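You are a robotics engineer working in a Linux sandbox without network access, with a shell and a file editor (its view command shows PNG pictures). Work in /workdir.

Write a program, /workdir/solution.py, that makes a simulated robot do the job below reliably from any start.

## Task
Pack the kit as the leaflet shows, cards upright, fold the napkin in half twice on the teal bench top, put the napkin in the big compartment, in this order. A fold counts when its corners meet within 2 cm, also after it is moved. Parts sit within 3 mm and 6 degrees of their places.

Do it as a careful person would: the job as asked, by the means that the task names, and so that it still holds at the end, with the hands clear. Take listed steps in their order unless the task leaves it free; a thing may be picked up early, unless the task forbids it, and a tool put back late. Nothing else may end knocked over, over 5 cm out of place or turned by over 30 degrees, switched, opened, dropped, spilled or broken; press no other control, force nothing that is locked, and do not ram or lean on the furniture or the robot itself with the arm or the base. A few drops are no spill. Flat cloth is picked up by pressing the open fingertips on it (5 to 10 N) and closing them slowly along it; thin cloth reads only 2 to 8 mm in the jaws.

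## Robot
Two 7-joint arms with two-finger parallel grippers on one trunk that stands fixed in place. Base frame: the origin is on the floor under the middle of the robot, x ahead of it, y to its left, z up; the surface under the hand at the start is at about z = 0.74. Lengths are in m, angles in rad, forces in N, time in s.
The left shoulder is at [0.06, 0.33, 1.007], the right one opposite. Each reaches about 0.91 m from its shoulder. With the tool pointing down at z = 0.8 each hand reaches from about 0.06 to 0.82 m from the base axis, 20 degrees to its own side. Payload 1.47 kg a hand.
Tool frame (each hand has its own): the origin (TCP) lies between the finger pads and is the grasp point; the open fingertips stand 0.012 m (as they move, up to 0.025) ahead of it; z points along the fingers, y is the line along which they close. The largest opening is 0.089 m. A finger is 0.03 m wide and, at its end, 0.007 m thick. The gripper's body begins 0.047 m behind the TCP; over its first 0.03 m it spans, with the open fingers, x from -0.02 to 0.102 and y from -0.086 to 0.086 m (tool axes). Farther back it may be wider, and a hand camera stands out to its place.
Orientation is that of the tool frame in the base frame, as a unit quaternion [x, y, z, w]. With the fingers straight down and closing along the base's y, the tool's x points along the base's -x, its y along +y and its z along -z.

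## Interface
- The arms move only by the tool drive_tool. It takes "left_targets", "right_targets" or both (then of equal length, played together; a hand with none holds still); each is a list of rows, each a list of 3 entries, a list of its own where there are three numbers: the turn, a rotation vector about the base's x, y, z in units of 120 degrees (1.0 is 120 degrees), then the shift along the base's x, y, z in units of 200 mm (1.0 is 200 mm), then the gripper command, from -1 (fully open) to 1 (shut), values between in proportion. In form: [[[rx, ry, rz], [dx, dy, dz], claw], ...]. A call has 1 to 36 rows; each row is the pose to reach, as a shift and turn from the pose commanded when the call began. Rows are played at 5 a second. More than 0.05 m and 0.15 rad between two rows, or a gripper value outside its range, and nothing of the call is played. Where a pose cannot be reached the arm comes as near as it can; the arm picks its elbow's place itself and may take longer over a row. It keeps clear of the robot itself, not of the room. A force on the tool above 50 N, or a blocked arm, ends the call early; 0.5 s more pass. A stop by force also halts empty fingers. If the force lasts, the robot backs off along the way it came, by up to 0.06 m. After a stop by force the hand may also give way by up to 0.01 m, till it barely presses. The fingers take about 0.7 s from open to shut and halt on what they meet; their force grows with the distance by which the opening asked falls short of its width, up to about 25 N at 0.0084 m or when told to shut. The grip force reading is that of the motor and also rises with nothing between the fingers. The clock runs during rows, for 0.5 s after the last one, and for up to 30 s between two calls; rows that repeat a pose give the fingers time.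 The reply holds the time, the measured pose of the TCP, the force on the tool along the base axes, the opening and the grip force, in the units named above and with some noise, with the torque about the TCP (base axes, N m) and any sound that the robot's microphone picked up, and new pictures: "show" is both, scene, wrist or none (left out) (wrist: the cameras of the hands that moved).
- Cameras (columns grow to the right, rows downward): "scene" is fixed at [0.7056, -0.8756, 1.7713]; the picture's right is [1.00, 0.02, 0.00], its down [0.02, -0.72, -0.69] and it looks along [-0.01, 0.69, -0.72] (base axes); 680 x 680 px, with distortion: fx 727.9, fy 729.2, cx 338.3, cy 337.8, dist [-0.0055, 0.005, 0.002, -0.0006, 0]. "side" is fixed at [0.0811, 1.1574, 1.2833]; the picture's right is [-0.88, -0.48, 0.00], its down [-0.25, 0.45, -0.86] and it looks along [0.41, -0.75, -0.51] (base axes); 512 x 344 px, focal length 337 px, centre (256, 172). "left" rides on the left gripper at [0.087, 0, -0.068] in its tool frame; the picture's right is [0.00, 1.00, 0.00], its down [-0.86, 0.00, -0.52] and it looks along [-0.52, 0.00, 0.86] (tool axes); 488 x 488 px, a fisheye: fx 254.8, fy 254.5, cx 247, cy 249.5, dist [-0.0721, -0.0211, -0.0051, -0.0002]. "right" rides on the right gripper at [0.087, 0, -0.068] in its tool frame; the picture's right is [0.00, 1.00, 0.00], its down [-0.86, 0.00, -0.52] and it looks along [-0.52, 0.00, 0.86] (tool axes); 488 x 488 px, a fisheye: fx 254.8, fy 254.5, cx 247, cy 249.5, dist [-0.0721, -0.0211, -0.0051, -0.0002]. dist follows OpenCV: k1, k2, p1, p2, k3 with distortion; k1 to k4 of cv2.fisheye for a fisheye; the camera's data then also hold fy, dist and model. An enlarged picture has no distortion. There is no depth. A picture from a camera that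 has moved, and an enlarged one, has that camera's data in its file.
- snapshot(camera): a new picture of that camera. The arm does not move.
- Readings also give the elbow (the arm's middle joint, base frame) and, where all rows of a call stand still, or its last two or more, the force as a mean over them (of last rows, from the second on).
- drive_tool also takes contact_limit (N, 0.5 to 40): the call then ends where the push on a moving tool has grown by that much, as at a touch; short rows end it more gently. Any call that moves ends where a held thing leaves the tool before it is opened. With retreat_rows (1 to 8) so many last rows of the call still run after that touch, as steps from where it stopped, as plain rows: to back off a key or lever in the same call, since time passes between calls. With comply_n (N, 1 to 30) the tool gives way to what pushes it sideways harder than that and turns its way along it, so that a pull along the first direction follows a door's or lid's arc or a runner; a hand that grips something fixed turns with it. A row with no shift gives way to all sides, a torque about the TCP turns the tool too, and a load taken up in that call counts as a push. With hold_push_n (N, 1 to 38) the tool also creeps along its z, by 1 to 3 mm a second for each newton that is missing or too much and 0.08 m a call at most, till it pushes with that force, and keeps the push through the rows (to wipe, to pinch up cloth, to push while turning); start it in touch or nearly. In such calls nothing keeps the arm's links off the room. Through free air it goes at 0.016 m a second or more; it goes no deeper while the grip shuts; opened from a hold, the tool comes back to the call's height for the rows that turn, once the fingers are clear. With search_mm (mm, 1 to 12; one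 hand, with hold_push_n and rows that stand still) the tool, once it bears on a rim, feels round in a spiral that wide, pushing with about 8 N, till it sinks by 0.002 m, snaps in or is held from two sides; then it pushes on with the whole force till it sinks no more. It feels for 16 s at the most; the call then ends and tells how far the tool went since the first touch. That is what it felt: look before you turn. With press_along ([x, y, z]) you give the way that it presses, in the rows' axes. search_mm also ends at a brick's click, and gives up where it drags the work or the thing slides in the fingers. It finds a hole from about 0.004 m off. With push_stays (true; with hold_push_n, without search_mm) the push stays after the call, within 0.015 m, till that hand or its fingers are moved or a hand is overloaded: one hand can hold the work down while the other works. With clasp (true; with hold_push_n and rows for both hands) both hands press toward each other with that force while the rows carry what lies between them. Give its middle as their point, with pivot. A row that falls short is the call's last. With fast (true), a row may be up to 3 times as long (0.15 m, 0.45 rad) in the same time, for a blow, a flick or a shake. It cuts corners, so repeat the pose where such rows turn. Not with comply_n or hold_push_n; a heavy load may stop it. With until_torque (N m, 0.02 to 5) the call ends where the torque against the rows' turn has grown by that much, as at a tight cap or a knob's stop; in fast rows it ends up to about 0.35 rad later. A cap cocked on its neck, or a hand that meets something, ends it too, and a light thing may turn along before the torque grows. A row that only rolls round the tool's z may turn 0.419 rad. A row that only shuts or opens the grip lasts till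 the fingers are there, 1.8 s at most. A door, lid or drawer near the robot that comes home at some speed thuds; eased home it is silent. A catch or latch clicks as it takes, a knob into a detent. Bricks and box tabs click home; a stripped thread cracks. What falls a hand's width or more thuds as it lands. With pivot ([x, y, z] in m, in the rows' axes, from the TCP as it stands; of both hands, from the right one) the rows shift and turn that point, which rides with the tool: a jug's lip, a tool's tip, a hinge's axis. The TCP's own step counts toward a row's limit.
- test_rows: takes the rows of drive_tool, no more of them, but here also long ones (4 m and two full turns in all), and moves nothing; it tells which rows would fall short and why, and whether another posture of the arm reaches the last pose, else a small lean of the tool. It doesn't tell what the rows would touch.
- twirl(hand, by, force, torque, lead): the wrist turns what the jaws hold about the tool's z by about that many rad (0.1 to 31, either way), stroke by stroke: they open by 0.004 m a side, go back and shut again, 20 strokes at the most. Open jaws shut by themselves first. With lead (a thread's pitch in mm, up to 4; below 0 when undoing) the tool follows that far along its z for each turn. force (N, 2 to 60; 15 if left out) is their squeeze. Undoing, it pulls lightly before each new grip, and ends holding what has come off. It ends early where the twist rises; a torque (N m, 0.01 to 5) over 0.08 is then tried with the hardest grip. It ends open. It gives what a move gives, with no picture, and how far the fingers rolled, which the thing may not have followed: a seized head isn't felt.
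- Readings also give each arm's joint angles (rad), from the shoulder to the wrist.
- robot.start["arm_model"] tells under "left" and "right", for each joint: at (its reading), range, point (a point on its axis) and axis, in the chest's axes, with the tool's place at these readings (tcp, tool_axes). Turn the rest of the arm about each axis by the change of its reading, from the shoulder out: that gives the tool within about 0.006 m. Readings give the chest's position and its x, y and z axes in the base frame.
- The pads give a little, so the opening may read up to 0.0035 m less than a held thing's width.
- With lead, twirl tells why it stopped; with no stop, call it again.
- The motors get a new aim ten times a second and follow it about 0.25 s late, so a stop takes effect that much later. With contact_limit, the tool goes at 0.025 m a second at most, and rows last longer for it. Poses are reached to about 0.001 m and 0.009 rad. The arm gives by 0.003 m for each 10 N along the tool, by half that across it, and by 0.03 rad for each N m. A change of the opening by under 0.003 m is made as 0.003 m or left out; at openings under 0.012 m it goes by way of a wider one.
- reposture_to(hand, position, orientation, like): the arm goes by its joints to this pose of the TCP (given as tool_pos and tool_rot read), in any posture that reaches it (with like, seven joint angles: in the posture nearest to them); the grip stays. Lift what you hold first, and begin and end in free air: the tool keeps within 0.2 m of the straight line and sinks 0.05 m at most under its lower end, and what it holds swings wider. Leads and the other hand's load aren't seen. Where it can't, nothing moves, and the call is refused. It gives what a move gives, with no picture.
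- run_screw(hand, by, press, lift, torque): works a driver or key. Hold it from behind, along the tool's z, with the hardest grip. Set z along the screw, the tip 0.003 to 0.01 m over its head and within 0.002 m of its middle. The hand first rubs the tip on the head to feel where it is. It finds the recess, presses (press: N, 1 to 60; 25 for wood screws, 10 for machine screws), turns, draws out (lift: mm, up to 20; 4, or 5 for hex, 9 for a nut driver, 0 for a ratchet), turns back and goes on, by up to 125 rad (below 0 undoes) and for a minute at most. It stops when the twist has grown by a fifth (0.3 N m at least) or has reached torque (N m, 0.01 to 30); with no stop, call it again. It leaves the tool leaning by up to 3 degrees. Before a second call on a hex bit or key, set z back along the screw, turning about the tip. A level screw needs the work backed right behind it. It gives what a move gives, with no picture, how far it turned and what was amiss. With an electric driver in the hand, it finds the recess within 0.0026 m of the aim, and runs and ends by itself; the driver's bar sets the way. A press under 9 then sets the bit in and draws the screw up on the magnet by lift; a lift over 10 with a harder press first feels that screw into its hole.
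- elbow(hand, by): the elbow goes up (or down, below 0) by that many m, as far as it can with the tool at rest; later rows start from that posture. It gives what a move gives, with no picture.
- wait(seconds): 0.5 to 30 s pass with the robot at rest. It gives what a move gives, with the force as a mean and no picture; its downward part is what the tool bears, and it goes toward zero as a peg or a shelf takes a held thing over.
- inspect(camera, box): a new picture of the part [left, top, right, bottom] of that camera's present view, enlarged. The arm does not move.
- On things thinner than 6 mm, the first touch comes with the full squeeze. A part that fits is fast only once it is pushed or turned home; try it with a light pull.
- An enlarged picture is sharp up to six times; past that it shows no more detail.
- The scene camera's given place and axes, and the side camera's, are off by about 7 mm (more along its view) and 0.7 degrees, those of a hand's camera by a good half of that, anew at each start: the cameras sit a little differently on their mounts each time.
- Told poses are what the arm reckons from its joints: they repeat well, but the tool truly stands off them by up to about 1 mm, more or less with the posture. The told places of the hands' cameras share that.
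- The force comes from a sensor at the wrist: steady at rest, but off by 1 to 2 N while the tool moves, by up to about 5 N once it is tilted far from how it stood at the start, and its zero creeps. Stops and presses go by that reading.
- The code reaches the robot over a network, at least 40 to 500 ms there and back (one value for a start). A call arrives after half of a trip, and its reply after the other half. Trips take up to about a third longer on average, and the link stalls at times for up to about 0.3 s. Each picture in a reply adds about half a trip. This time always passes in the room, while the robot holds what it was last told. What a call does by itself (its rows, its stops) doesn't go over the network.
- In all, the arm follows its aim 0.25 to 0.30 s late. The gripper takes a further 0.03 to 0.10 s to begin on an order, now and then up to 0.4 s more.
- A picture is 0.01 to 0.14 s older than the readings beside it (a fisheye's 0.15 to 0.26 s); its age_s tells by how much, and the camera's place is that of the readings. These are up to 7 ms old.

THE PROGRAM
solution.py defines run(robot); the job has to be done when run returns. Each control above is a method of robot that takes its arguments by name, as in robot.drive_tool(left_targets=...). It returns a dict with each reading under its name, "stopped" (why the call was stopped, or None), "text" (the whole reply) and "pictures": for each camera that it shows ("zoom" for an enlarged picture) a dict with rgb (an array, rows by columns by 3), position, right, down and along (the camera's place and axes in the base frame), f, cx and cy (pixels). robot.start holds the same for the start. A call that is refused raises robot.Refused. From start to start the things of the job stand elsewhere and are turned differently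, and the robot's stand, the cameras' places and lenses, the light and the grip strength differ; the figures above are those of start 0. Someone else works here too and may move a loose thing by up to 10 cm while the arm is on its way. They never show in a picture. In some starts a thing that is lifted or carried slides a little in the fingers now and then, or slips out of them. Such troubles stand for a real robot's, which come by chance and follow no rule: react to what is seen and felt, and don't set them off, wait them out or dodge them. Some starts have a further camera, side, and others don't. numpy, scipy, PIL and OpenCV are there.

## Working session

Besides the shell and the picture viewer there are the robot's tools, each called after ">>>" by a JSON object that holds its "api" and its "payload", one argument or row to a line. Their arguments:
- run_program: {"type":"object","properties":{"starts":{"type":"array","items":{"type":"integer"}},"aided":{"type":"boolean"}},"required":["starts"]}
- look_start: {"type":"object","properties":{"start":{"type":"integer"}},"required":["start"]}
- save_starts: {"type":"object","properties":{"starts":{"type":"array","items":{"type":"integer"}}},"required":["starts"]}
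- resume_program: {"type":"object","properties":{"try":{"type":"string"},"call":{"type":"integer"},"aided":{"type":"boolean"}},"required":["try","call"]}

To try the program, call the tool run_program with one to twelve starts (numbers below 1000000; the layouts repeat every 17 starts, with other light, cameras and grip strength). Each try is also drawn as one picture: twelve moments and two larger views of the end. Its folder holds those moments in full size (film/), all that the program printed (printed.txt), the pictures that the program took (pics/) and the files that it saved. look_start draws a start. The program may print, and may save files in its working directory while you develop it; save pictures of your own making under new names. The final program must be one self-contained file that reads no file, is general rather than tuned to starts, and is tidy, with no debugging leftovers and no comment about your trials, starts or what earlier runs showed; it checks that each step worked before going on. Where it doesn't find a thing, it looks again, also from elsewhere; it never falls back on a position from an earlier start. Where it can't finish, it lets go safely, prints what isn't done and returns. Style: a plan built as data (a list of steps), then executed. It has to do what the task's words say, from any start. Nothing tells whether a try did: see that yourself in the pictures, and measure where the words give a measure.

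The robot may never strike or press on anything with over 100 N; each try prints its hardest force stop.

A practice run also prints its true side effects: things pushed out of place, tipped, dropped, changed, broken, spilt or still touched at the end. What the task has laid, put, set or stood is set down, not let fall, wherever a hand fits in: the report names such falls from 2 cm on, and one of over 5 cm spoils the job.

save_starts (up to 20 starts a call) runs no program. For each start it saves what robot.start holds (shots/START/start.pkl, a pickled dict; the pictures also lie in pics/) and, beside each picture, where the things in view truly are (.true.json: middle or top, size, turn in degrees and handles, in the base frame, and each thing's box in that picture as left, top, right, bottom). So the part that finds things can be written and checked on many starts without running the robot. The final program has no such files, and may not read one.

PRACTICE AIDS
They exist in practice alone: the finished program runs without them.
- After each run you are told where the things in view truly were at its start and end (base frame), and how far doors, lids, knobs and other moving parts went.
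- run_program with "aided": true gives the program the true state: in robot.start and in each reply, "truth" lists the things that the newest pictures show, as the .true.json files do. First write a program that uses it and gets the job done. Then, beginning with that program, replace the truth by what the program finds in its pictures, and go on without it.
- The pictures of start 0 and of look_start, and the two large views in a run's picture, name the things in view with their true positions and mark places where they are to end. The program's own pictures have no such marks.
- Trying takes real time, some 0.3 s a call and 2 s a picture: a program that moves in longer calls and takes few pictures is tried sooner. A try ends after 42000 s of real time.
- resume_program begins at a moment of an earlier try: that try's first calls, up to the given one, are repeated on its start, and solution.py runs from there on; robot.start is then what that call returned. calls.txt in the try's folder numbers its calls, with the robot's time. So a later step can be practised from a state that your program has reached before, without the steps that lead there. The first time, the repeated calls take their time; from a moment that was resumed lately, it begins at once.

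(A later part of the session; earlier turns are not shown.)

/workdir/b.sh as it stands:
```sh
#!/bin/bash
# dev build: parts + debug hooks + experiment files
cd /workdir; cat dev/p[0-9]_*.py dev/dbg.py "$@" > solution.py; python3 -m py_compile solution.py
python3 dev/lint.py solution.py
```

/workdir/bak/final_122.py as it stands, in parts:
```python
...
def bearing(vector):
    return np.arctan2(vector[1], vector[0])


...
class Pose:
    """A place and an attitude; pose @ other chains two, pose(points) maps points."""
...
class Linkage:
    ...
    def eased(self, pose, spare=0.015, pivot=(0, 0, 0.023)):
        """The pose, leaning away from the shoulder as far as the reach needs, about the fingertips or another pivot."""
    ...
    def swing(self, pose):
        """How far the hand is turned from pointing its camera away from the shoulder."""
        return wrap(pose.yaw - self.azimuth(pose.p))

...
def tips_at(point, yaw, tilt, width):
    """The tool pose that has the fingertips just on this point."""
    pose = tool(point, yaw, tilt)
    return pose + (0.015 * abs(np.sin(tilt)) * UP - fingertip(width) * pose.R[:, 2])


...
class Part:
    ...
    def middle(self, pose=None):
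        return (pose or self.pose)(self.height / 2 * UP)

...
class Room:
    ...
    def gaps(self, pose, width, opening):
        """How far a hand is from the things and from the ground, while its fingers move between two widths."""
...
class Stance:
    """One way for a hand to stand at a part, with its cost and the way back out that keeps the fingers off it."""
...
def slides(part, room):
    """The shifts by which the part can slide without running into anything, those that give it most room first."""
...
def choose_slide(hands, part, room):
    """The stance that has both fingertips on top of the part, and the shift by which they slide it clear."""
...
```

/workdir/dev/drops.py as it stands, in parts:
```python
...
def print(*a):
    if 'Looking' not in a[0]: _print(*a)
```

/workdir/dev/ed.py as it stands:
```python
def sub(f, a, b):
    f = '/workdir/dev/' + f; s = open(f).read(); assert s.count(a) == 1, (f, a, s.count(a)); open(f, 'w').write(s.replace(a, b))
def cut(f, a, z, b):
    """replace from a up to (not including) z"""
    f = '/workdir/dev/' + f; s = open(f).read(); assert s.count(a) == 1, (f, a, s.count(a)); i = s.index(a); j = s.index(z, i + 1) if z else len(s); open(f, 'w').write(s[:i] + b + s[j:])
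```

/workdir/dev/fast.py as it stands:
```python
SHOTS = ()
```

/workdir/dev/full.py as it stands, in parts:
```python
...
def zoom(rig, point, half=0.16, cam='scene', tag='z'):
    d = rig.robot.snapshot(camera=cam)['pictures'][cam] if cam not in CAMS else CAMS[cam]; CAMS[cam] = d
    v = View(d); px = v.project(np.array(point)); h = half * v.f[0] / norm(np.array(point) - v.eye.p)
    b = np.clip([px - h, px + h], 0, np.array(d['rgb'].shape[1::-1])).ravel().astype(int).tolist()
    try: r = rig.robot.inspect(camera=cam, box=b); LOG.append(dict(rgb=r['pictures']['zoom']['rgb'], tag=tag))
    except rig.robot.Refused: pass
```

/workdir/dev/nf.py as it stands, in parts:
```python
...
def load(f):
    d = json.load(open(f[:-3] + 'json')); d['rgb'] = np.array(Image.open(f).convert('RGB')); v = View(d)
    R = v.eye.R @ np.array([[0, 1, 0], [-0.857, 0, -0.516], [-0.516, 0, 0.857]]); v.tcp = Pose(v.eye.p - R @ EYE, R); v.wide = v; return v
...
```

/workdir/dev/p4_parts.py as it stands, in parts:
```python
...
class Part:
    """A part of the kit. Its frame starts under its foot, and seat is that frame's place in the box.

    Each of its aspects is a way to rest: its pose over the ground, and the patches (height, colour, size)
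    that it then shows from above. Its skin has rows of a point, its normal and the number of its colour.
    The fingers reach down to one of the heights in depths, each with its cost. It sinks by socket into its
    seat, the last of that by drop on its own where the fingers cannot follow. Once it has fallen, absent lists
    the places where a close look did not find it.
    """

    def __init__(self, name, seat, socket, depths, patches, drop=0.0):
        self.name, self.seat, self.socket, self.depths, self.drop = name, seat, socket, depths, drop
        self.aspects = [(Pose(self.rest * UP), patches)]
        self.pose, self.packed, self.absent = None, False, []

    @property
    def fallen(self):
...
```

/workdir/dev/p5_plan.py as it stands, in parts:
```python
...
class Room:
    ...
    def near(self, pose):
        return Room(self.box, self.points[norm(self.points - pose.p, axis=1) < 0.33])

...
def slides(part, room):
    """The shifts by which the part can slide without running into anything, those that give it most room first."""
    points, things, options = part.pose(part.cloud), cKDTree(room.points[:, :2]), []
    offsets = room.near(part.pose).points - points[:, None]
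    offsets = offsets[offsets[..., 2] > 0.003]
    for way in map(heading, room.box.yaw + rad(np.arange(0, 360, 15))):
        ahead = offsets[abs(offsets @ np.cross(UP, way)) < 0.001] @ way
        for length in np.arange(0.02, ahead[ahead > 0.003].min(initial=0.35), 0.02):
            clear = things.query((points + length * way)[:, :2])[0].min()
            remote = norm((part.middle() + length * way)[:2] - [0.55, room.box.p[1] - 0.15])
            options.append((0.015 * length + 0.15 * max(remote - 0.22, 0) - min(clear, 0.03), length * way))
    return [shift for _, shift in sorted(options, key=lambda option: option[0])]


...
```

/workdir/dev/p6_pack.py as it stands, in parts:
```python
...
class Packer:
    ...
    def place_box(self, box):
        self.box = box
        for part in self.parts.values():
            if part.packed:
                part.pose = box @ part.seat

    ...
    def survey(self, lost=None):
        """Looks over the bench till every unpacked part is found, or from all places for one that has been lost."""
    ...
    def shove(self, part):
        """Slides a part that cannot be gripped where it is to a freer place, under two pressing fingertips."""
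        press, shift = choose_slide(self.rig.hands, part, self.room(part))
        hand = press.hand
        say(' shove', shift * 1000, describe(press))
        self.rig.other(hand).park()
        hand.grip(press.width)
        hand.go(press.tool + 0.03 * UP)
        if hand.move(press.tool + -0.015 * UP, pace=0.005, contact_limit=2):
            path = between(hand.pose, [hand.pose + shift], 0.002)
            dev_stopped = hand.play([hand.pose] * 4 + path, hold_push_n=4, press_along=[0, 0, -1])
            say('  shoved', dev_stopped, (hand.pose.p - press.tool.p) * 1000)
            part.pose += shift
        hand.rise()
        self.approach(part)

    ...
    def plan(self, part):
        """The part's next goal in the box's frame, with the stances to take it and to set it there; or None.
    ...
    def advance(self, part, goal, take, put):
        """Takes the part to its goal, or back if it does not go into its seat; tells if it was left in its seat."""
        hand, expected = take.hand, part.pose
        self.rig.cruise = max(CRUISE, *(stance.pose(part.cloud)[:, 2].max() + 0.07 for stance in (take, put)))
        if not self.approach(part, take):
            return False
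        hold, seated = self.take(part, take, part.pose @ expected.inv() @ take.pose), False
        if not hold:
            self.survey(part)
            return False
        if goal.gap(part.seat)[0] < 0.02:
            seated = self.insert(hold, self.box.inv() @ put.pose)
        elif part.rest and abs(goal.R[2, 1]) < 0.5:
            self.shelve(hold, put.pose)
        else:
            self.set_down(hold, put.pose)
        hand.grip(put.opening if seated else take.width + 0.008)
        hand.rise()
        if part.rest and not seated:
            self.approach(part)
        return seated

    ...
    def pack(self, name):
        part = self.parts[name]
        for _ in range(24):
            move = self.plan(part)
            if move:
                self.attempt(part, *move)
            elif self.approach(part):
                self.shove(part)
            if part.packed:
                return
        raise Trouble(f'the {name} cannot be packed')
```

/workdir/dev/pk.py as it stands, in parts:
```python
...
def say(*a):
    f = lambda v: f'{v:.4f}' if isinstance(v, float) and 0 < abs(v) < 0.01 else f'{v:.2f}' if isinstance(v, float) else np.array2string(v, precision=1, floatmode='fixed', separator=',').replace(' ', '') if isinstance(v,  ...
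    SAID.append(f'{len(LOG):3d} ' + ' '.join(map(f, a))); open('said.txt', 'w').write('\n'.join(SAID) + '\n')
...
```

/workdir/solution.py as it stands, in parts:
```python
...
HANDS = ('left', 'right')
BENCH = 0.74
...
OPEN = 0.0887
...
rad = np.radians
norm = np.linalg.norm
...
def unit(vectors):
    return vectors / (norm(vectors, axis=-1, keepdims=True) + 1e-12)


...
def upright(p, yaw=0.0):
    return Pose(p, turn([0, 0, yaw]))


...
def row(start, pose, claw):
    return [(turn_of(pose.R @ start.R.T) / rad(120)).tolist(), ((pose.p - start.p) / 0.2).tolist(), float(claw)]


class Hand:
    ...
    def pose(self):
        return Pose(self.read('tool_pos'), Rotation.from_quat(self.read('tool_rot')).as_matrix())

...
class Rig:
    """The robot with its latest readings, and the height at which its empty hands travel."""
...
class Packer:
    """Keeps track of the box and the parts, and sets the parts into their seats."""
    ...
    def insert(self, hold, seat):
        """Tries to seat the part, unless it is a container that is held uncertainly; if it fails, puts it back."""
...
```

```bash
cd /workdir && python3 - <<'E'
import glob,re
for f in sorted(glob.glob('runs/*/said.txt')):
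    if int(f.split('/')[1].split('_')[0])<92: continue
    k=0;out=[]
    for l in open(f):
        if 'NO GRIP' in l: k+=1
        elif re.search(r'^\s*\d+\s+(grip|shove) ',l) or l.startswith('==') or ' == ' in l:
            if k: out.append(f"{k}{'ok' if ' grip ' in l else 'sh' if 'shove' in l else 'X'}")
            k=0
    if k: out.append(f'{k}X')
    if out: print(f.split('/')[1],out,end='; ')
E
echo; cat dev/full.py | head -40; sed -n 1,15p dev/pk.py; grep -n "def take" -A22 dev/p6_pack.py; grep -n "def even_halves" -A22 dev/p8_fold.py; grep -ln "def choose" dev/p[0-9]_*.py; grep -ln "self.absent" dev/p[0-9]_*.py; ls runs/131_start158/pics | sed -n '80,110p' | grep png | tr '\n' ' '; grep -v drive_tool runs/131_start158/calls.txt | awk '$1>225&&$1<320{printf "%s:%s ",$1,substr($4,1,3)}'
```

```text
094_start111 ['1ok']; 101_start129 ['1ok']; 101_start131 ['8X']; 101_start132 ['3X']; 101_start135 ['8X', '1X']; 101_start5 ['9X']; 102_start13 ['1X']; 102_start8 ['1X']; 103_start0 ['1ok']; 103_start16 ['1X']; 103_start5 ['1ok']; 104_start10 ['2sh', '1ok']; 104_start13 ['1ok']; 104_start15 ['1ok']; 104_start2 ['1ok', '1ok']; 104_start3 ['3X']; 105_start4 ['2sh', '1X']; 131_start158 ['23X']; 
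def C(rig): return np.array(things(rig.reading)['napkin']['own_corners'])
def has(rig): return 'truth' in rig.reading and 'napkin' in things(rig.reading)
def rectify(v, f, w, h, cell=0.0005, z=0.002):
    xs = np.arange(-w / 2, w / 2, cell); ys = np.arange(h / 2, -h / 2, -cell)
    return sample(v.rgb, v.project(f(np.stack([*np.meshgrid(xs, ys), np.full((len(ys), len(xs)), z)], -1))))
def state(rig, tag, along, across=None):
    if not has(rig): return
    c = C(rig); across = -np.cross(UP, along) if across is None else across; ints = lambda v: str((np.array(v) * 1000).round().astype(int).tolist()).replace(' ', '')
    pairs = [norm(c[i] - c[j]) for i in range(4) for j in range(i)]
    if min(pairs) > 0.2: return say(tag, 'open', ints(c[:, :2]))
    if max(pairs) > 0.2:
        a = unit((c[0] + c[3] - c[1] - c[2]) * [1, 1, 0]); b = -UP if tag == 'hang' else np.cross(UP, a)
        return say(tag, 'STRIP lower-top A', ints([(c[3] - c[0]) @ a, (c[3] - c[0]) @ b]), 'B', ints([(c[2] - c[1]) @ a, (c[2] - c[1]) @ b]))
    d = (c - c[1])[[2, 3, 0]]
    say(tag, 'SQUARE along', ints(d @ along), 'across', ints(d @ across), 'MAX', round(max(pairs) * 1000), things(rig.reading)['napkin']['lies_open'], round(rig.reading['clock']))
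def peek(who, tag, what):
    if isinstance(who, Rig):
        if tag in SHOTS:
            h = min(who.hands, key=lambda h: h.pose.p[2] - 0.02 * h.side); TAG[0] = 'p'; h.look(h.pose(corners([0.01, -0.045, -0.01], [0.025, 0.045, 0.045])), pad=5); TAG[0] = ''
        if tag == 'hang' and has(who):
            d = (C(who) - pair_frame(who).p)[[1, 2, 3, 0]] * 1000; say('HANG fwd', (d @ what).round(), 'len', -d[:, 2].round(), 'z', round((pair_frame(who).p[2] - BENCH) * 1000))
        return state(who, tag, -UP if tag == 'hang' else -what, np.cross(UP, what))
    if tag == 'stowed':
        LOG.append(dict(rgb=rectify(what, who.packer.box @ Pose(BAY), 0.24, 0.24), tag='rect')); return state(who.rig, tag, -who.packer.box.R[:, 0])
    f = who.cloth.facing(rad(25)); big = who.cloth.sides(0).max() > 0.2
    LOG.append(dict(rgb=rectify(what, f, 0.38 if big else 0.22, 0.38 if who.cloth.sides(0).min() > 0.2 else 0.22), tag='rect'))
    x = f.R[:, 0]
    if has(who.rig) and not big:
        d = C(who.rig).mean(0) - f.p; x = max([-f.R[:, 0], f.R[:, 1]], key=lambda a: d @ a - np.cross(UP, a) @ d)
    state(who.rig, tag, x)
def aftermath(rig):
    rig.note(rig.robot.wait(seconds=2))
    r = rig.note(rig.robot.snapshot(camera='scene')); LOG.append(dict(rgb=r['pictures']['scene']['rgb'], tag='scene'))
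SKIP = ()
def run(robot):
    rig = Rig(robot); packer = Packer(rig); folder = Folder(rig, packer); failed = False
    try:
        for name, action, arguments in make_plan(rig, packer, folder):
            if name.startswith(SKIP) or failed and name.startswith('pack'): continue
            say('==', name, round(rig.reading['clock']))
TN={'divider':'box divider','garlic bulb':'garlic bulb','salt pot':'salt pot','vinegar bottle':'vinegar bottle','tamper':'wooden tamper','dill jar':'dill seed jar','mustard jar':'mustard seed jar','chilli jar':'chilli flake jar','peppercorn jar':'peppercorn jar','gift card':'gift card','price ticket':'kit price ticket'}
SAID = []
def say(*a):
    f = lambda v: f'{v:.4f}' if isinstance(v, float) and 0 < abs(v) < 0.01 else f'{v:.2f}' if isinstance(v, float) else np.array2string(v, precision=1, floatmode='fixed', separator=',').replace(' ', '') if isinstance(v, np.ndarray) else str(v)
    SAID.append(f'{len(LOG):3d} ' + ' '.join(map(f, a))); open('said.txt', 'w').write('\n'.join(SAID) + '\n')
def probe(pk, part, hand, held):
    r = pk.rig.reading
    if hand is None:
        if 'truth' in r and TN[part.name] in things(r): t = things(r)[TN[part.name]]; say('  true-placed', (np.array(t['centre']) - part.pose([0, 0, part.height / 2])) * 1000, 'tilt', t['tilt'])
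        return
    LOG[-1]['held'] = (held.p, held.R); LOG[-1]['part'] = part.name
    if 'truth' in r and TN[part.name] in things(r):
        t = things(r)[TN[part.name]]; c = (hand.pose @ held)([0, 0, part.height / 2])
        say('  true-believed', (np.array(t['centre']) - c) * 1000, 'tilt', t['tilt'])

207:    def take(self, part, take, place):
208-        """Grips the part, which has been found at this place; gives the hold, or None.
209-
210-        For a card that lies, the fingertips go down till they touch what it lies on.
211-        """
212-        hand, grip = take.hand, place @ take.pose.inv() @ take.tool
213-        further = 0.003 * (bool(part.rest) and take.width > 0.01 and not place.stands)
214-        hand.grip(take.opening)
215-        stopped = hand.move(grip + 0.03 * take.back, grip + -further * take.back, pace=0.02, contact_limit=4)
216-        if not stopped or hand.pose.gap(grip)[0] < 0.002 + further:
217-            dev_gap = hand.pose.p - grip.p  # dev
218-            hand.grip(0)
219-            if abs(hand.width - take.width) < 0.003:
220-                hold = Hold(hand, part, place)
221-                say(' grip', hand.width - take.width, ((hand.pose @ hold.pose).p - place.p) * 1000, hold.clear, dev_gap[2] * 1000)
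222-                if hold.clear > 0.4:
223-                    return hold
224-        say(' NO GRIP', stopped, hand.width)
225-        hand.grip(take.opening)
226-        hand.rise()
227-        return None
228-
229-    def carry(self, hold, goal):
286:    def even_halves(self, allowed):
287-        """Works the upper half's corner out toward the lower one's, by gathering and spreading a ripple on the move."""
288-        hand = self.rig.left
289-        for limit in np.linspace(allowed, 0.019, 6):
290-            fan = self.loose_corners()
291-            if fan.spread < limit or fan.upper_behind:
292-                break
293-            say('op pull')
294-            way = 0.54 * fan.frame.R @ unit(max(fan.hind - fan.top, fan.hind - fan.left, key=norm))
295-            self.touch_down({hand: (fan.frame(fan.top + [0.041, -0.015, 0]), fan.frame.yaw + np.pi / 2, 0.0)}, 0.04, 2)
296-            stroke([hand], 0.04, 0.016, 6, -way)
297-            stroke([hand], 0.016, 0.04, 6, way)
298-            hand.move(hand.pose + 0.04 * UP)
299-            self.see(fan.frame.p, 0.28)
300-
301-    def stow(self):
302-        """Lifts the napkin by a tall pleat, stands that in the box, and spreads it."""
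303-        self.confirm(0, (0.5, 0.5))
304-        rig, box = self.rig, self.packer.box
305-        shares = 1 - (0.04 + WIDE / 2) / self.cloth.sides(np.pi / 2)[1, ::-1, None]
306-        self.touch_down(self.spots_across(*self.cloth.line(np.pi / 2, shares, 0.02)), WIDE, 4)
307-        way = -pair_frame(rig).R[:, 1]
308-        poses = {hand: hand.pose + ((0.078 - WIDE) / 2 * way + (fingertip(0.078) - fingertip(WIDE)) * UP)
dev/p5_plan.py
dev/p4_parts.py
1098_right.png 1104_zoom.png 1109_zoom.png 1115_zoom.png 111_zoom.png 1125_right.png 1131_right.png 1137_right.png 1143_right.png 1149_right.png 1155_right.png 1164_right.png 1170_right.png 1177_zoom.png 1182_zoom.png 1187_zoom.png 230:sna 236:sna 242:sna 248:sna 254:sna 260:sna 266:sna 272:sna 278:ins 283:ins 288:ins 298:sna 304:sna 310:sna 316:sna 
```

```bash
cd /workdir/dev && python3 - <<'E'
from ed import *
sub('p4_parts.py',"    the places where a close look did not find it.\n","    the places where a close look did not find it. Its misses are the grips that have failed in a row.\n")
sub('p4_parts.py',"self.pose, self.packed, self.absent = None, False, []","self.pose, self.packed, self.absent, self.misses = None, False, [], 0")
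sub('p6_pack.py',"        if not hold:\n            self.survey(part)","        part.misses = 0 if hold else part.misses + 1\n        if not hold:\n            self.survey(part)")
sub('p6_pack.py',"            part.pose += shift\n","            part.pose, part.misses = part.pose + shift, 0\n")
sub('p6_pack.py',"            move = self.plan(part)\n","            move = self.plan(part) if part.pose.stands or part.misses < 2 else None\n")
sub('p8_fold.py',"            if fan.spread < limit or fan.upper_behind:\n                break\n            say('op pull')","            if fan.spread < limit or fan.upper_behind or norm(fan.hind - fan.top) < 0.008:\n                break\n            say('op pull')")
sub('p8_fold.py',"unit(max(fan.hind - fan.top, fan.hind - fan.left, key=norm))","unit(fan.hind - fan.top)")
E
cat > ex7.py <<'E'
def make_plan(rig, packer, folder):
    def mark():
        for n in list(packer.parts)[:5]: packer.parts[n].packed = True
        packer.place_box(packer.box)
    def find():
        packer.survey(packer.parts['dill jar'])
        packer.racks['divider'] = upright([0.569, -0.213, BENCH + 0.004], rad(2))
    return [('raise', rig.wake, ()), ('open', rig.grip, (rig.hands, OPEN)), *[('cal', packer.calibrate, (n,)) for n in HANDS], ('mark', mark, ()), ('find', find, ()), ('pack the dill jar', packer.pack, ('dill jar',))]
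E
cd .. && ./b.sh dev/pk.py dev/full.py dev/ex7.py dev/fast.py && sed -i 's/for _ in range(24):/for _ in range(8):/' solution.py; diff bak/d121/p6_pack.py dev/p6_pack.py; grep -n "class Fan" -A62 solution.py | cut -c1-150
```

```text
344c344
<             part.pose += shift
---
>             part.pose, part.misses = part.pose + shift, 0
446a447
>         part.misses = 0 if hold else part.misses + 1
484c485
<             move = self.plan(part)
---
>             move = self.plan(part) if part.pose.stands or part.misses < 2 else None
1788:class Fan:
1789-    """The loose corners of the folded napkin, in its frame: the top layer's, the hindmost and the leftmost.
1790-
1791-    The pattern is the check's redness at the top layer's corner, as it was seen on the open napkin;
1792-    the width is that of each layer.
1793-    """
1794-
1795-    def __init__(self, cloth, view, pattern, width):
1796-        self.frame = cloth.facing(0)
1797-        matches = [self.match(*cloth.patch(0, view, twist, 26), pattern) for twist in rad(np.arange(-15, 16, 5))]
1798-        self.top = np.array(max(matches)[1:])
1799-        points, tone = cloth.patch(0, view, margin=36)
1800-        redness, inner = tone[..., 0], tone[-40:, -40:, 0]
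1801-        mask = self.covered(tone)[:90, :75].astype(np.uint8)
1802-        columns, rows = largest_outline(cv2.morphologyEx(mask, cv2.MORPH_OPEN, np.ones((3, 3)))).T
1803-        outline = self.frame.inv()(points[rows, columns]) * [1, 1, 0]
1804-        self.hind, self.left = farthest(outline, [-1, 0.28, 0]), farthest(outline, [-0.35, 1, 0])
1805-        # The upper half's hem is unlike the pattern's first whole stripe, the lower half's hem is like it.
1806-        hem = (norm(outline - self.hind, axis=1) <= CHECK) & (outline[:, 1] <= self.hind[1])
1807-        contrast = redness[rows[hem], columns[hem] + 2].mean() - inner.mean()
1808-        self.upper_behind = contrast * (pattern[:, 7:14].mean() - pattern.mean()) < 0
1809-        self.contrast = contrast  # dev
1810-        # A corner that is hidden under the others shows by how far the hem reaches at its other end.
1811-        self.hind[1] = min(self.hind[1], farthest(self.frame.inv()(cloth.outline), [-0.3, -1, 0])[1] + width)
1812-        self.spread = norm([self.hind - self.top, self.left - self.top, self.left - self.hind], axis=1).max()
1813-
1814-    @staticmethod
1815-    def covered(tone):
1816-        """Where the patch shows cloth."""
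1817-        return (tone[..., 1] > -0.13) & (tone[..., 0] > 0.6 * np.percentile(tone[-40:, -40:, 0], 10))
1818-
1819-    def match(self, points, tone, pattern):
1820-        """The score and place of the best match with the pattern; of like places on the cloth the outermost wins."""
1821-        scores = cv2.matchTemplate(tone[..., 0], pattern, cv2.TM_CCOEFF_NORMED)
1822-        tried = np.s_[:len(scores), :len(scores)]
1823-        scores += cv2.blur(self.covered(tone).astype(np.float32), (7, 7), anchor=(0, 0))[tried].clip(0, 0.7)
1824-        places = self.frame.inv()(points[tried]).reshape(-1, 3) * [1, 1, 0]
1825-        scores = scores.ravel() + 0.2 * places @ [-1, 1, 0] / CHECK
1826-        return (scores.max(), *places[scores.argmax()])
1827-
1828-
1829-def find_cloth(view, height=0.002):
1830-    """The outline of the red and white check in one picture, or None."""
1831-    def disc(cells):
1832-        return cv2.getStructuringElement(cv2.MORPH_ELLIPSE, (cells, cells))
1833-
1834-    chart = Chart([view], view.eye.p - 0.5, view.eye.p + 0.5, 0.0015)
1835-    (tone, seen), = chart.seen(height)
1836-    plain = seen & (tone[..., 1] > -0.13)
1837-    red = cv2.morphologyEx((plain & (tone[..., 0] > 0.6)).astype(np.uint8), cv2.MORPH_OPEN, disc(3))
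1838-    check = cv2.morphologyEx(cv2.morphologyEx(red, cv2.MORPH_CLOSE, disc(25)), cv2.MORPH_OPEN, disc(25))
1839-    if not check.any():
1840-        return None
1841-    white = np.percentile(tone[..., 0][check > 0], 10)
1842-    near = cv2.dilate(check, disc(45)) & cv2.dilate(red, disc(33))
1843-    cloth = near & (plain & (tone[..., 0] > 0.6 * white)).astype(np.uint8)
1844-    cloth = cv2.morphologyEx(cv2.morphologyEx(cloth, cv2.MORPH_CLOSE, disc(3)), cv2.MORPH_OPEN, np.ones((3, 3)))
1845-    cells = largest_outline(cloth)
1846-    if cv2.contourArea(cells) * chart.cell ** 2 < 0.008:
1847-        return None
1848-    return Cloth(chart.grid[cells[:, 1], cells[:, 0]], height + 0.001, view)
1849-
1850-
```

>>> {"api": "resume_program", "payload": {
  "try": "131_start158",
  "call": 230,
  "aided": true
}}

```text
start 158: the program crashed; ended at 343 s after 0 calls; force stops 0; side effects: none; picture: runs/132_start158/film.png
truly, at the start (base frame, m): gift box middle [0.574, -0.039, 0.758], turned -84.0 degrees; dill seed jar middle [0.405, -0.261, 0.773], turned 38.0 degrees; mustard seed jar middle [0.468, -0.295, 0.773], turned 16.0 degrees; chilli flake jar middle [0.883, -0.318, 0.773], turned -31.0 degrees; peppercorn jar middle [0.678, -0.428, 0.773], turned 133.0 degrees; garlic bulb middle [0.609, -0.289, 0.766], turned -140.0 degrees; salt pot middle [0.714, -0.364, 0.769], turned -67.0 degrees; vinegar bottle middle [0.514, -0.371, 0.793], turned 132.0 degrees; wooden tamper middle [0.534, -0.297, 0.785], turned -97.0 degrees; box divider middle [0.569, -0.213, 0.767], turned 2.0 degrees; gift card middle [0.739, -0.208, 0.773], turned 2.0 degrees; kit price ticket middle [0.818, -0.291, 0.769], turned -69.0 degrees; napkin middle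 [0.607, 0.343, 0.742], its own corners [[0.428, 0.467, 0.741], [0.483, 0.167, 0.741], [0.787, 0.216, 0.741], [0.729, 0.525, 0.741]], 92% lying open; teal bench top top [0.613, 0.09, 0.74], turned -90.0 degrees; big compartment top [0.518, -0.044, 0.746], turned -84.0 degrees; cup tread middle [0.488, -0.81, 0.746], turned -90.0 degrees
truly, at the end (base frame, m): gift box middle [0.574, -0.038, 0.758], turned -84.0 degrees; dill seed jar middle [0.441, -0.191, 0.755], turned 106.0 degrees; mustard seed jar middle [0.468, -0.295, 0.773], turned 16.0 degrees; chilli flake jar middle [0.883, -0.318, 0.773], turned -31.0 degrees; peppercorn jar middle [0.678, -0.428, 0.773], turned 133.0 degrees; garlic bulb middle [0.709, 0.055, 0.772], turned -153.0 degrees; salt pot middle [0.714, 0.003, 0.775], turned -51.0 degrees; vinegar bottle middle [0.72, -0.05, 0.799], turned 168.0 degrees; wooden tamper middle [0.726, -0.102, 0.791], turned -51.0 degrees; box divider middle [0.629, -0.032, 0.769], turned 96.0 degrees; gift card middle [0.739, -0.21, 0.773], turned 2.0 degrees; kit price ticket middle [0.818, -0.291, 0.769], turned -69.0 degrees; napkin middle [0.607, 0.343, 0.742], its own corners [[0.428, 0.467, 0.741], [0.483, 0.167, 0.741], [0.787, 0.216, 0.741], [0.729, 0.525, 0.741]], 92% lying open; teal bench top top [0.613, 0.09, 0.74], turned -90.0 degrees; big compartment top [0.518, -0.044, 0.746], turned -84.0 degrees; divider rack middle [0.624, -0.214, 0.748], turned 2.0 degrees
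Traceback (most recent call last):
  File "solution.py", line 2352, in run
    rig = Rig(robot); packer = Packer(rig); folder = Folder(rig, packer); failed = False
  File "solution.py", line 378, in __init__
    self.left, self.right = self.hands = [Hand(self, name) for name in HANDS]
                                          ~~~~^^^^^^^^^^^^
  File "solution.py", line 270, in __init__
    self.wide = View(start['pictures'][name])
                     ~~~~~~~~~~~~~~~~~^^^^^^
KeyError: 'left'
```

```bash
cd /workdir && sed 's/  */ /g; s/: the force on the tool changed by as much as was asked; the commanded pose now li\?//' runs/132_start158/said.txt | cut -c1-160 | head -60
```

```text
sed: can't read runs/132_start158/said.txt: No such file or directory
```

```bash
cd /workdir && ls shots | head -3; cat >> dev/ex7.py <<'E'
_run7 = run
def run(robot):
    robot.start['pictures'] = {n: robot.snapshot(camera=n)['pictures'][n] for n in HANDS}
    _run7(robot)
E
./b.sh dev/pk.py dev/full.py dev/ex7.py dev/fast.py && sed -i 's/for _ in range(24):/for _ in range(8):/' solution.py
```

```text
0
1
10
```

>>> {"api": "resume_program", "payload": {
  "try": "131_start158",
  "call": 230,
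  "aided": true
}}

```text
start 158: the program ran to its end; ended at 744 s after 262 calls; force stops 0; side effects: none; picture: runs/133_start158/film.png
truly, at the start (base frame, m): gift box middle [0.574, -0.039, 0.758], turned -84.0 degrees; dill seed jar middle [0.405, -0.261, 0.773], turned 38.0 degrees; mustard seed jar middle [0.468, -0.295, 0.773], turned 16.0 degrees; chilli flake jar middle [0.883, -0.318, 0.773], turned -31.0 degrees; peppercorn jar middle [0.678, -0.428, 0.773], turned 133.0 degrees; garlic bulb middle [0.609, -0.289, 0.766], turned -140.0 degrees; salt pot middle [0.714, -0.364, 0.769], turned -67.0 degrees; vinegar bottle middle [0.514, -0.371, 0.793], turned 132.0 degrees; wooden tamper middle [0.534, -0.297, 0.785], turned -97.0 degrees; box divider middle [0.569, -0.213, 0.767], turned 2.0 degrees; gift card middle [0.739, -0.208, 0.773], turned 2.0 degrees; kit price ticket middle [0.818, -0.291, 0.769], turned -69.0 degrees; napkin middle [0.607, 0.343, 0.742], its own corners [[0.428, 0.467, 0.741], [0.483, 0.167, 0.741], [0.787, 0.216, 0.741], [0.729, 0.525, 0.741]], 92% lying open; teal bench top top [0.613, 0.09, 0.74], turned -90.0 degrees; big compartment top [0.518, -0.044, 0.746], turned -84.0 degrees; cup tread middle [0.488, -0.81, 0.746], turned -90.0 degrees
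truly, at the end (base frame, m): gift box middle [0.574, -0.038, 0.758], turned -84.0 degrees; dill seed jar middle [0.441, -0.191, 0.755], turned 106.0 degrees; mustard seed jar middle [0.468, -0.295, 0.773], turned 16.0 degrees; chilli flake jar middle [0.883, -0.318, 0.773], turned -31.0 degrees; peppercorn jar middle [0.678, -0.428, 0.773], turned 133.0 degrees; garlic bulb middle [0.709, 0.055, 0.772], turned -153.0 degrees; salt pot middle [0.714, 0.003, 0.775], turned -51.0 degrees; vinegar bottle middle [0.72, -0.05, 0.799], turned 168.0 degrees; wooden tamper middle [0.726, -0.102, 0.791], turned -51.0 degrees; box divider middle [0.629, -0.032, 0.769], turned 96.0 degrees; gift card middle [0.739, -0.21, 0.773], turned 2.0 degrees; kit price ticket middle [0.818, -0.291, 0.769], turned -69.0 degrees; napkin middle [0.607, 0.343, 0.742], its own corners [[0.428, 0.467, 0.741], [0.483, 0.167, 0.741], [0.787, 0.216, 0.741], [0.729, 0.525, 0.741]], 92% lying open; teal bench top top [0.613, 0.09, 0.74], turned -90.0 degrees; big compartment top [0.518, -0.044, 0.746], turned -84.0 degrees; cup tread middle [0.488, -0.81, 0.746], turned -90.0 degrees
TROUBLE pack the dill jar no hand can take the dill jar to its seat
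```

```bash
cd /workdir && sed 's/  */ /g; s/: the force on the tool changed by as much as was asked; the commanded pose now li\?//' runs/133_start158/said.txt | cut -c1-160 | head -60
```

```text
 0 == raise 343
 0 == open 347
 0 == cal 350
 1 spot 0.75 None
 7 left cal [0.8,0.9,5.6,-0.6,4.6,4.0] 0.82
 7 == cal 376
 8 spot 0.67 [2.9,0.4,0.0]
 14 right cal [-0.5,2.7,0.9,1.7,0.2,1.7] 0.81
 14 == mark 411
 14 == find 411
 22 survey [] ['dill jar']
 22 == pack the dill jar 458
 22 dill jar 21.01 r w66+8 sw86 t18 r1 j142,33,30,-121 | r w66+4 sw-26 t-10 r-0 j101,3,54,23 -0.06
 25 pre None [-0.1,0.8,0.2] 1.17 1.38
 25 true-placed [0.6,0.1,-0.3] tilt 90
 25 STOP 1 stopped in row 4 (right hand) play<play<move<take<advance<attempt
 25 NO GRIP stopped in row 4 (right hand)es on the row's line, as far along as the tool got 0.07
 31 UNWIND right True [-30.0,-11.0,61.0,120.0,9.0,51.0,6.0] [32.0,-5.0,1.0,120.0,-4.0,50.0,16.0]
 33 survey [] ['dill jar']
 33 dill jar 21.15 r w66+8 sw86 t18 r1 j142,33,30,-121 | r w66+4 sw-26 t-10 r-0 j101,3,54,23 -0.06
 36 pre None [0.3,0.8,0.5] 0.52 1.40
 36 true-placed [0.8,0.2,-0.2] tilt 90
 36 STOP 2 stopped in row 4 (right hand) play<play<move<take<advance<attempt
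 36 NO GRIP stopped in row 4 (right hand)es on the row's line, as far along as the tool got 0.07
 44 survey [] ['dill jar']
 47 pre None [0.1,0.6,0.4] 0.56 1.49
 47 true-placed [0.8,-0.2,-0.3] tilt 90
 47 TROUBLE no hand can take the dill jar to its seat
```

```bash
cd /workdir && python3 - <<'E'
import cv2,glob,numpy as np
fs=sorted(glob.glob('runs/133_start158/pics/*zoom.png'),key=lambda f:int(f.split('/')[-1].split('_')[0]))[-4:-1]
cv2.imwrite('/tmp/m3.png',np.hstack([cv2.resize(cv2.convertScaleAbs(cv2.imread(f),alpha=1.5),(480,480)) for f in fs]))
E
cat > /tmp/o.py <<'E'
import sys; sys.path.insert(0,'/workdir')
import pickle, numpy as np, time
from solution import *
class R: start=pickle.load(open('/workdir/shots/5/start.pkl','rb'))
rig=Rig(R); pk=Packer(rig)
for n in list(pk.parts)[:5]: pk.parts[n].packed=True
pk.place_box(upright([.574,-.038,BENCH],rad(6)))
for n,p,y in (('mustard jar',(.468,-.295),0),('chilli jar',(.883,-.318),0),('peppercorn jar',(.678,-.428),0),('gift card',(.739,-.21),2),('price ticket',(.818,-.291),-69)):
    pk.parts[n].pose=upright([*p,BENCH+pk.parts[n].rest],rad(y))
pk.racks={'divider':upright([.569,-.213,.744],rad(2)),'gift card':pk.parts['gift card'].pose,'price ticket':pk.parts['price ticket'].pose}
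part=pk.parts['dill jar']
import glob,json,cv2
fs=sorted(glob.glob('/workdir/runs/133_start158/pics/*zoom.png'),key=lambda f:int(f.split('/')[-1].split('_')[0]))[-3:]
print(json.load(open(fs[0][:-4]+'.json')))
E
python3 /tmp/o.py; grep -n "^class View" -A16 solution.py; sed -n 792,830p bak/final_122.py
```

```text
{'position': [0.5504, -0.244, 1.007], 'right': [-0.4371, -0.8993, -0.0035], 'down': [-0.8068, 0.3904, 0.4432], 'along': [-0.3973, 0.1966, -0.8964], 'f': 992.2, 'cx': 250.2, 'cy': 269.6, 'age_s': 0.171}
130:class View:
131-    """A picture, its lens, the poses of the camera and of the hand, and that camera's latest whole picture."""
132-
133-    def __init__(self, data, width=OPEN):
134-        self.rgb = data['rgb']
135-        u, _, vt = np.linalg.svd(np.array([data['right'], data['down'], data['along']], float).T)
136-        self.told = self.eye = Pose(data['position'], u @ vt)
137-        self.f = np.array([data['f'], data.get('fy', data['f'])])
138-        self.c = np.array([data['cx'], data['cy']]) - 0.5
139-        self.model, self.k = data.get('model'), data.get('dist')
140-        self.tcp, self.width, self.wide = None, width, self
141-
142-    def bend(self, angle):
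143-        a2 = angle * angle
144-        return angle * (1 + a2 * (self.k[0] + a2 * (self.k[1] + a2 * (self.k[2] + a2 * self.k[3]))))
145-
146-    def project(self, points, eye=None):
class Round(Part):
    """A container, given in mm by its profile (r, z), its label's edges and its stripes (upper end, colour)."""

    rest, turns, sole = 0.0, rad(np.arange(0, 360, 10)), np.zeros((1, 3))

    def __init__(self, name, hole, profile, bands, stripes, depths, patches, drop=0.0):
        super().__init__(name, Pose([*HOLES[hole][:2], FLOOR]), TRAY - FLOOR, depths, patches, drop)
        self.r, self.z = np.array(profile, float).T * MM
        self.bands, self.height, self.girth = np.array(bands) * MM, self.z[-1], 2 * self.r.max()
        levels = np.union1d(self.z, np.arange(0.01, self.height, 0.01))
        self.cloud = np.vstack([ring(z * UP, self.radius(z), count=16)[:, :3] for z in levels])
        ends, self.colours = np.array([end for end, _ in stripes]) * MM, [colour for _, colour in stripes]
        self.aspects.append((self.fallen, list(map(self.stripe, [0, *ends], ends, self.colours))))
        levels = np.linspace(0.003, self.height - 0.003, 9)
        rings = [*zip(levels, self.radius(levels), -np.gradient(self.radius(levels), levels)),
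                 (0, 0.7 * self.r[0], -99), (self.height, 0.7 * self.r[-1], 99)]
        self.skin = np.array([[*(z * UP + r * out), *unit(out + rise * UP), np.searchsorted(ends[:-1], z)]
                              for z, r, rise in rings for out in map(heading, rad(np.arange(0, 360, 36)) + 60 * z)])

    def radius(self, z):
        return np.interp(z, self.z, self.r, -1, -1)

    def stripe(self, low, high, colour):
        return 0.024, colour, [2 * self.radius((low + high) / 2), high - low], (low + high - self.height) / 2

    def as_before(self, pose):
        """Of the poses with the same outline as this one, the nearest to its last."""
        return pose @ upright(0 * UP, (pose.inv() @ self.pose).yaw)

    def holds(self, depth):
        return [(0.0, 2 * self.radius(np.linspace(depth, self.height, 40)).max(), 0)]

    def far_grips(self):
        """The ways to catch it as it stands with just the upper corners of the fingertips, which reach farthest."""
        height = max(self.depths) + 0.015
        for tilt in rad([50, 55, 60]):
            for beyond, shallow in ((0.009, 0), (0.004, 3)):
                pose = tool([beyond, 0, height], 0, tilt) @ Pose([-0.015, 0, -0.022])
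                yield pose, self.holds(height - 0.007)[0][1], shallow
```

View /tmp/m3.png

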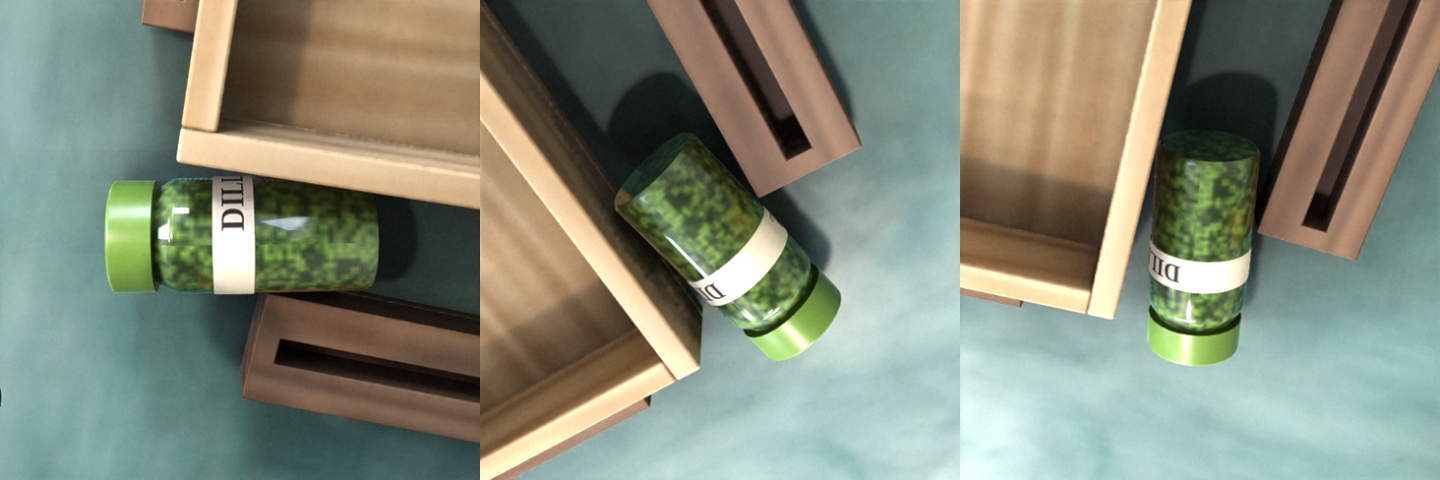

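```bash
cd /workdir && sed -i '/^import glob/,$d' /tmp/o.py && cp /tmp/o.py /tmp/o0.py && cat >> /tmp/o.py <<'E'
part.pose=upright([.441,-.191,BENCH],rad(106))@part.fallen
print(part.middle(),part.pose.R[:,2])
room=pk.room(part)
S=slides(part,room); print(len(S),[(round(np.degrees(bearing(s))),round(norm(s)*1000)) for s in S[:40]])
points,width=part.pose(part.cloud),0.4*part.girth
top=points[points[:,2]>points[:,2].max()-0.002].mean(0);print(top)
for shift in S[:1]:
  for hand,angle in product(rig.hands,rad(np.arange(0,360,30))):
    press=tips_at(top,bearing(part.pose.R[:,2])+angle,0,width)
    press=hand.arm.eased(hand.arm.eased(press+shift)+-shift)
    print(hand.name,round(np.degrees(angle)),round(np.degrees(hand.arm.swing(press))),[round(room.gaps(press+s*shift,width,width+.004)[0]*1000,1) for s in np.linspace(0,1,6)],[round(Stance(hand,Pose(s*shift),press,width,.002,room).strain,1) for s in (0,1)])
try: print(choose_slide(rig.hands,part,room))
except Trouble as t: print(t)
E
python3 /tmp/o.py; sed -n 830,846p bak/final_122.py; sed -n 477,484p bak/final_122.py
```

```text
[ 0.441  -0.191   0.7549] [-0.9613 -0.2756  0.    ]
0 []
[ 0.4365 -0.1916  0.7689]
no hand can take the dill jar to its seat
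                yield pose, self.holds(height - 0.007)[0][1], shallow

    def low_grips(self, anywhere):
        """The ways to hold it as it lies: by its belly at any slant that clears the palm, or at or by its ends."""
        belly = self.z[self.r == self.r.max()].max()
        depths = [(max(belly - 0.028, 0.007), 0)] + [(0.0, 3), (belly - 0.014, 3)] * anywhere
        for beyond, shallow in ((0.011, 0), (0.005, 3)):
            for yaw in [0, np.pi] * anywhere:
                pose = Pose([beyond - 0.022, 0, self.height / 2], np.roll(np.eye(3), 1, 0))
                yield pose @ upright(0 * UP, yaw), self.height, 4 + shallow
            for tilt in rad(np.outer([-1, 1], np.arange(30, 141, 5)).ravel()):
                pad = tool(0 * UP, 0, tilt)(corners([-0.015, 0, -0.01], [0.015, 0, 0.022]))
                x = np.sign(tilt) * (beyond - (np.sign(tilt) * pad[:, 0]).max())
                for depth, aside in depths:
                    pose = tool([x, 0, depth - pad[:, 2].min()], 0, tilt)
                    if pose.inv()(self.cloud)[:, 2].min() > -0.042:
                        yield pose, self.girth, shallow + aside
def tips_at(point, yaw, tilt, width):
    """The tool pose that has the fingertips just on this point."""
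    pose = tool(point, yaw, tilt)
    return pose + (0.015 * abs(np.sin(tilt)) * UP - fingertip(width) * pose.R[:, 2])


def cover(view, lumps, mask=None):
    """Marks the pixels covered by convex lumps, each given by its corners."""
```

```bash
cd /workdir/dev && python3 - <<'E'
from ed import *
sub('p5_plan.py','''    """The shifts by which the part can slide without running into anything, those that give it most room first."""
    points, things, options = part.pose(part.cloud), cKDTree(room.points[:, :2]), []
    offsets = room.near(part.pose).points - points[:, None]
''','''    """The shifts by which the part can slide without running into anything, those that give it most room first.

    A container may graze what it lies against.
    """
    points, things, options = part.pose(part.cloud), cKDTree(room.points[:, :2]), []
    core = points if part.rest else part.pose(part.cloud * [0.8, 0.8, 1])
    offsets = room.near(part.pose).points - core[:, None]
''')
E
cd .. && ./b.sh dev/pk.py dev/full.py dev/ex7.py dev/fast.py && sed -i 's/for _ in range(24):/for _ in range(8):/' solution.py; python3 /tmp/o.py
```

```text
[ 0.441  -0.191   0.7549] [-0.9613 -0.2756  0.    ]
17 [(-174, 80), (-174, 100), (-174, 120), (-174, 140), (-174, 160), (-174, 180), (-174, 200), (-174, 60), (-174, 220), (-174, 240), (-174, 260), (-174, 20), (-174, 40), (-174, 280), (-174, 300), (-174, 320), (-174, 340)]
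[ 0.4365 -0.1916  0.7689]
left 0 -110 [np.float64(2.8), np.float64(2.8), np.float64(8.3), np.float64(23.2), np.float64(38.9), np.float64(54.7)] [inf, inf]
left 30 -80 [np.float64(0.0), np.float64(1.6), np.float64(13.8), np.float64(26.1), np.float64(38.3), np.float64(51.7)] [0, 0]
left 60 -50 [np.float64(1.7), np.float64(6.8), np.float64(11.2), np.float64(20.6), np.float64(34.1), np.float64(39.9)] [0, 0]
left 90 -20 [np.float64(3.1), np.float64(3.1), np.float64(8.0), np.float64(17.0), np.float64(30.4), np.float64(36.9)] [0, 0]
left 120 10 [np.float64(0.0), np.float64(1.6), np.float64(6.4), np.float64(18.3), np.float64(30.3), np.float64(35.5)] [0, 0]
left 150 40 [np.float64(1.7), np.float64(2.8), np.float64(5.4), np.float64(19.1), np.float64(34.3), np.float64(44.8)] [0, 0]
left 180 70 [np.float64(2.8), np.float64(2.8), np.float64(8.3), np.float64(23.2), np.float64(38.9), np.float64(54.7)] [0, 0]
left 210 100 [np.float64(0.0), np.float64(1.6), np.float64(13.8), np.float64(26.1), np.float64(38.3), np.float64(51.7)] [inf, inf]
left 240 130 [np.float64(1.7), np.float64(6.8), np.float64(11.2), np.float64(20.6), np.float64(34.1), np.float64(39.9)] [inf, inf]
left 270 160 [np.float64(3.1), np.float64(3.1), np.float64(8.0), np.float64(17.0), np.float64(30.4), np.float64(36.9)] [inf, inf]
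left 300 -170 [np.float64(0.0), np.float64(1.6), np.float64(6.4), np.float64(18.3), np.float64(30.3), np.float64(35.5)] [inf, inf]
left 330 -140 [np.float64(1.7), np.float64(2.8), np.float64(5.4), np.float64(19.1), np.float64(34.3), np.float64(44.8)] [inf, inf]
right 0 176 [np.float64(2.8), np.float64(2.8), np.float64(8.3), np.float64(23.2), np.float64(38.9), np.float64(54.7)] [inf, inf]
right 30 -154 [np.float64(0.0), np.float64(1.6), np.float64(13.8), np.float64(26.1), np.float64(38.3), np.float64(51.7)] [np.float64(1.6), np.float64(3.7)]
right 60 -124 [np.float64(1.7), np.float64(6.8), np.float64(11.2), np.float64(20.6), np.float64(34.1), np.float64(39.9)] [np.float64(1.6), np.float64(3.7)]
right 90 -94 [np.float64(3.1), np.float64(3.1), np.float64(8.0), np.float64(17.0), np.float64(30.4), np.float64(36.9)] [np.float64(1.6), np.float64(3.7)]
right 120 -64 [np.float64(0.0), np.float64(1.6), np.float64(6.4), np.float64(18.3), np.float64(30.3), np.float64(35.5)] [np.float64(1.6), np.float64(3.7)]
right 150 -34 [np.float64(1.7), np.float64(2.8), np.float64(5.4), np.float64(19.1), np.float64(34.3), np.float64(44.8)] [np.float64(1.6), np.float64(3.7)]
right 180 -4 [np.float64(2.8), np.float64(2.8), np.float64(8.3), np.float64(23.2), np.float64(38.9), np.float64(54.7)] [np.float64(1.6), np.float64(3.7)]
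right 210 26 [np.float64(0.0), np.float64(1.6), np.float64(13.8), np.float64(26.1), np.float64(38.3), np.float64(51.7)] [np.float64(1.6), np.float64(3.7)]
right 240 56 [np.float64(1.7), np.float64(6.8), np.float64(11.2), np.float64(20.6), np.float64(34.1), np.float64(39.9)] [np.float64(1.6), np.float64(3.7)]
right 270 86 [np.float64(3.1), np.float64(3.1), np.float64(8.0), np.float64(17.0), np.float64(30.4), np.float64(36.9)] [np.float64(1.6), np.float64(3.7)]
right 300 116 [np.float64(0.0), np.float64(1.6), np.float64(6.4), np.float64(18.3), np.float64(30.3), np.float64(35.5)] [np.float64(1.6), np.float64(3.7)]
right 330 146 [np.float64(1.7), np.float64(2.8), np.float64(5.4), np.float64(19.1), np.float64(34.3), np.float64(44.8)] [np.float64(1.6), np.float64(3.7)]
(<solution.Stance object at 0x7fe896572490>, array([-0.0796, -0.0084,  0.    ]))
```

>>> {"api": "resume_program", "payload": {
  "try": "131_start158",
  "call": 230,
  "aided": true
}}

```text
start 158: the program ran to its end; ended at 1140 s after 472 calls; force stops 0; side effects: none; picture: runs/134_start158/film.png
truly, at the start (base frame, m): gift box middle [0.574, -0.039, 0.758], turned -84.0 degrees; dill seed jar middle [0.405, -0.261, 0.773], turned 38.0 degrees; mustard seed jar middle [0.468, -0.295, 0.773], turned 16.0 degrees; chilli flake jar middle [0.883, -0.318, 0.773], turned -31.0 degrees; peppercorn jar middle [0.678, -0.428, 0.773], turned 133.0 degrees; garlic bulb middle [0.609, -0.289, 0.766], turned -140.0 degrees; salt pot middle [0.714, -0.364, 0.769], turned -67.0 degrees; vinegar bottle middle [0.514, -0.371, 0.793], turned 132.0 degrees; wooden tamper middle [0.534, -0.297, 0.785], turned -97.0 degrees; box divider middle [0.569, -0.213, 0.767], turned 2.0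 degrees; gift card middle [0.739, -0.208, 0.773], turned 2.0 degrees; kit price ticket middle [0.818, -0.291, 0.769], turned -69.0 degrees; napkin middle [0.607, 0.343, 0.742], its own corners [[0.428, 0.467, 0.741], [0.483, 0.167, 0.741], [0.787, 0.216, 0.741], [0.729, 0.525, 0.741]], 92% lying open; teal bench top top [0.613, 0.09, 0.74], turned -90.0 degrees; big compartment top [0.518, -0.044, 0.746], turned -84.0 degrees; cup tread middle [0.488, -0.81, 0.746], turned -90.0 degrees
truly, at the end (base frame, m): gift box middle [0.573, -0.038, 0.758], turned -84.0 degrees; dill seed jar middle [0.643, 0.042, 0.786], turned 62.0 degrees; mustard seed jar middle [0.468, -0.295, 0.773], turned 16.0 degrees; chilli flake jar middle [0.883, -0.318, 0.773], turned -31.0 degrees; peppercorn jar middle [0.678, -0.428, 0.773], turned 133.0 degrees; garlic bulb middle [0.709, 0.055, 0.772], turned -154.0 degrees; salt pot middle [0.714, 0.003, 0.775], turned -51.0 degrees; vinegar bottle middle [0.72, -0.05, 0.799], turned 168.0 degrees; wooden tamper middle [0.725, -0.102, 0.791], turned -51.0 degrees; box divider middle [0.628, -0.032, 0.769], turned 96.0 degrees; gift card middle [0.739, -0.21, 0.773], turned 2.0 degrees; kit price ticket middle [0.818, -0.291, 0.769], turned -69.0 degrees; napkin middle [0.607, 0.343, 0.742], its own corners [[0.428, 0.467, 0.741], [0.483, 0.167, 0.741], [0.787, 0.216, 0.741], [0.729, 0.525, 0.741]], 92% lying open; teal bench top top [0.613, 0.09, 0.74], turned -90.0 degrees; big compartment top [0.518, -0.043, 0.746], turned -84.0 degrees; cup tread middle [0.488, -0.81, 0.746], turned -90.0 degrees
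Looking again: the dill jar slipped out of the fingers.
TROUBLE pack the dill jar the dill jar cannot be packed
```

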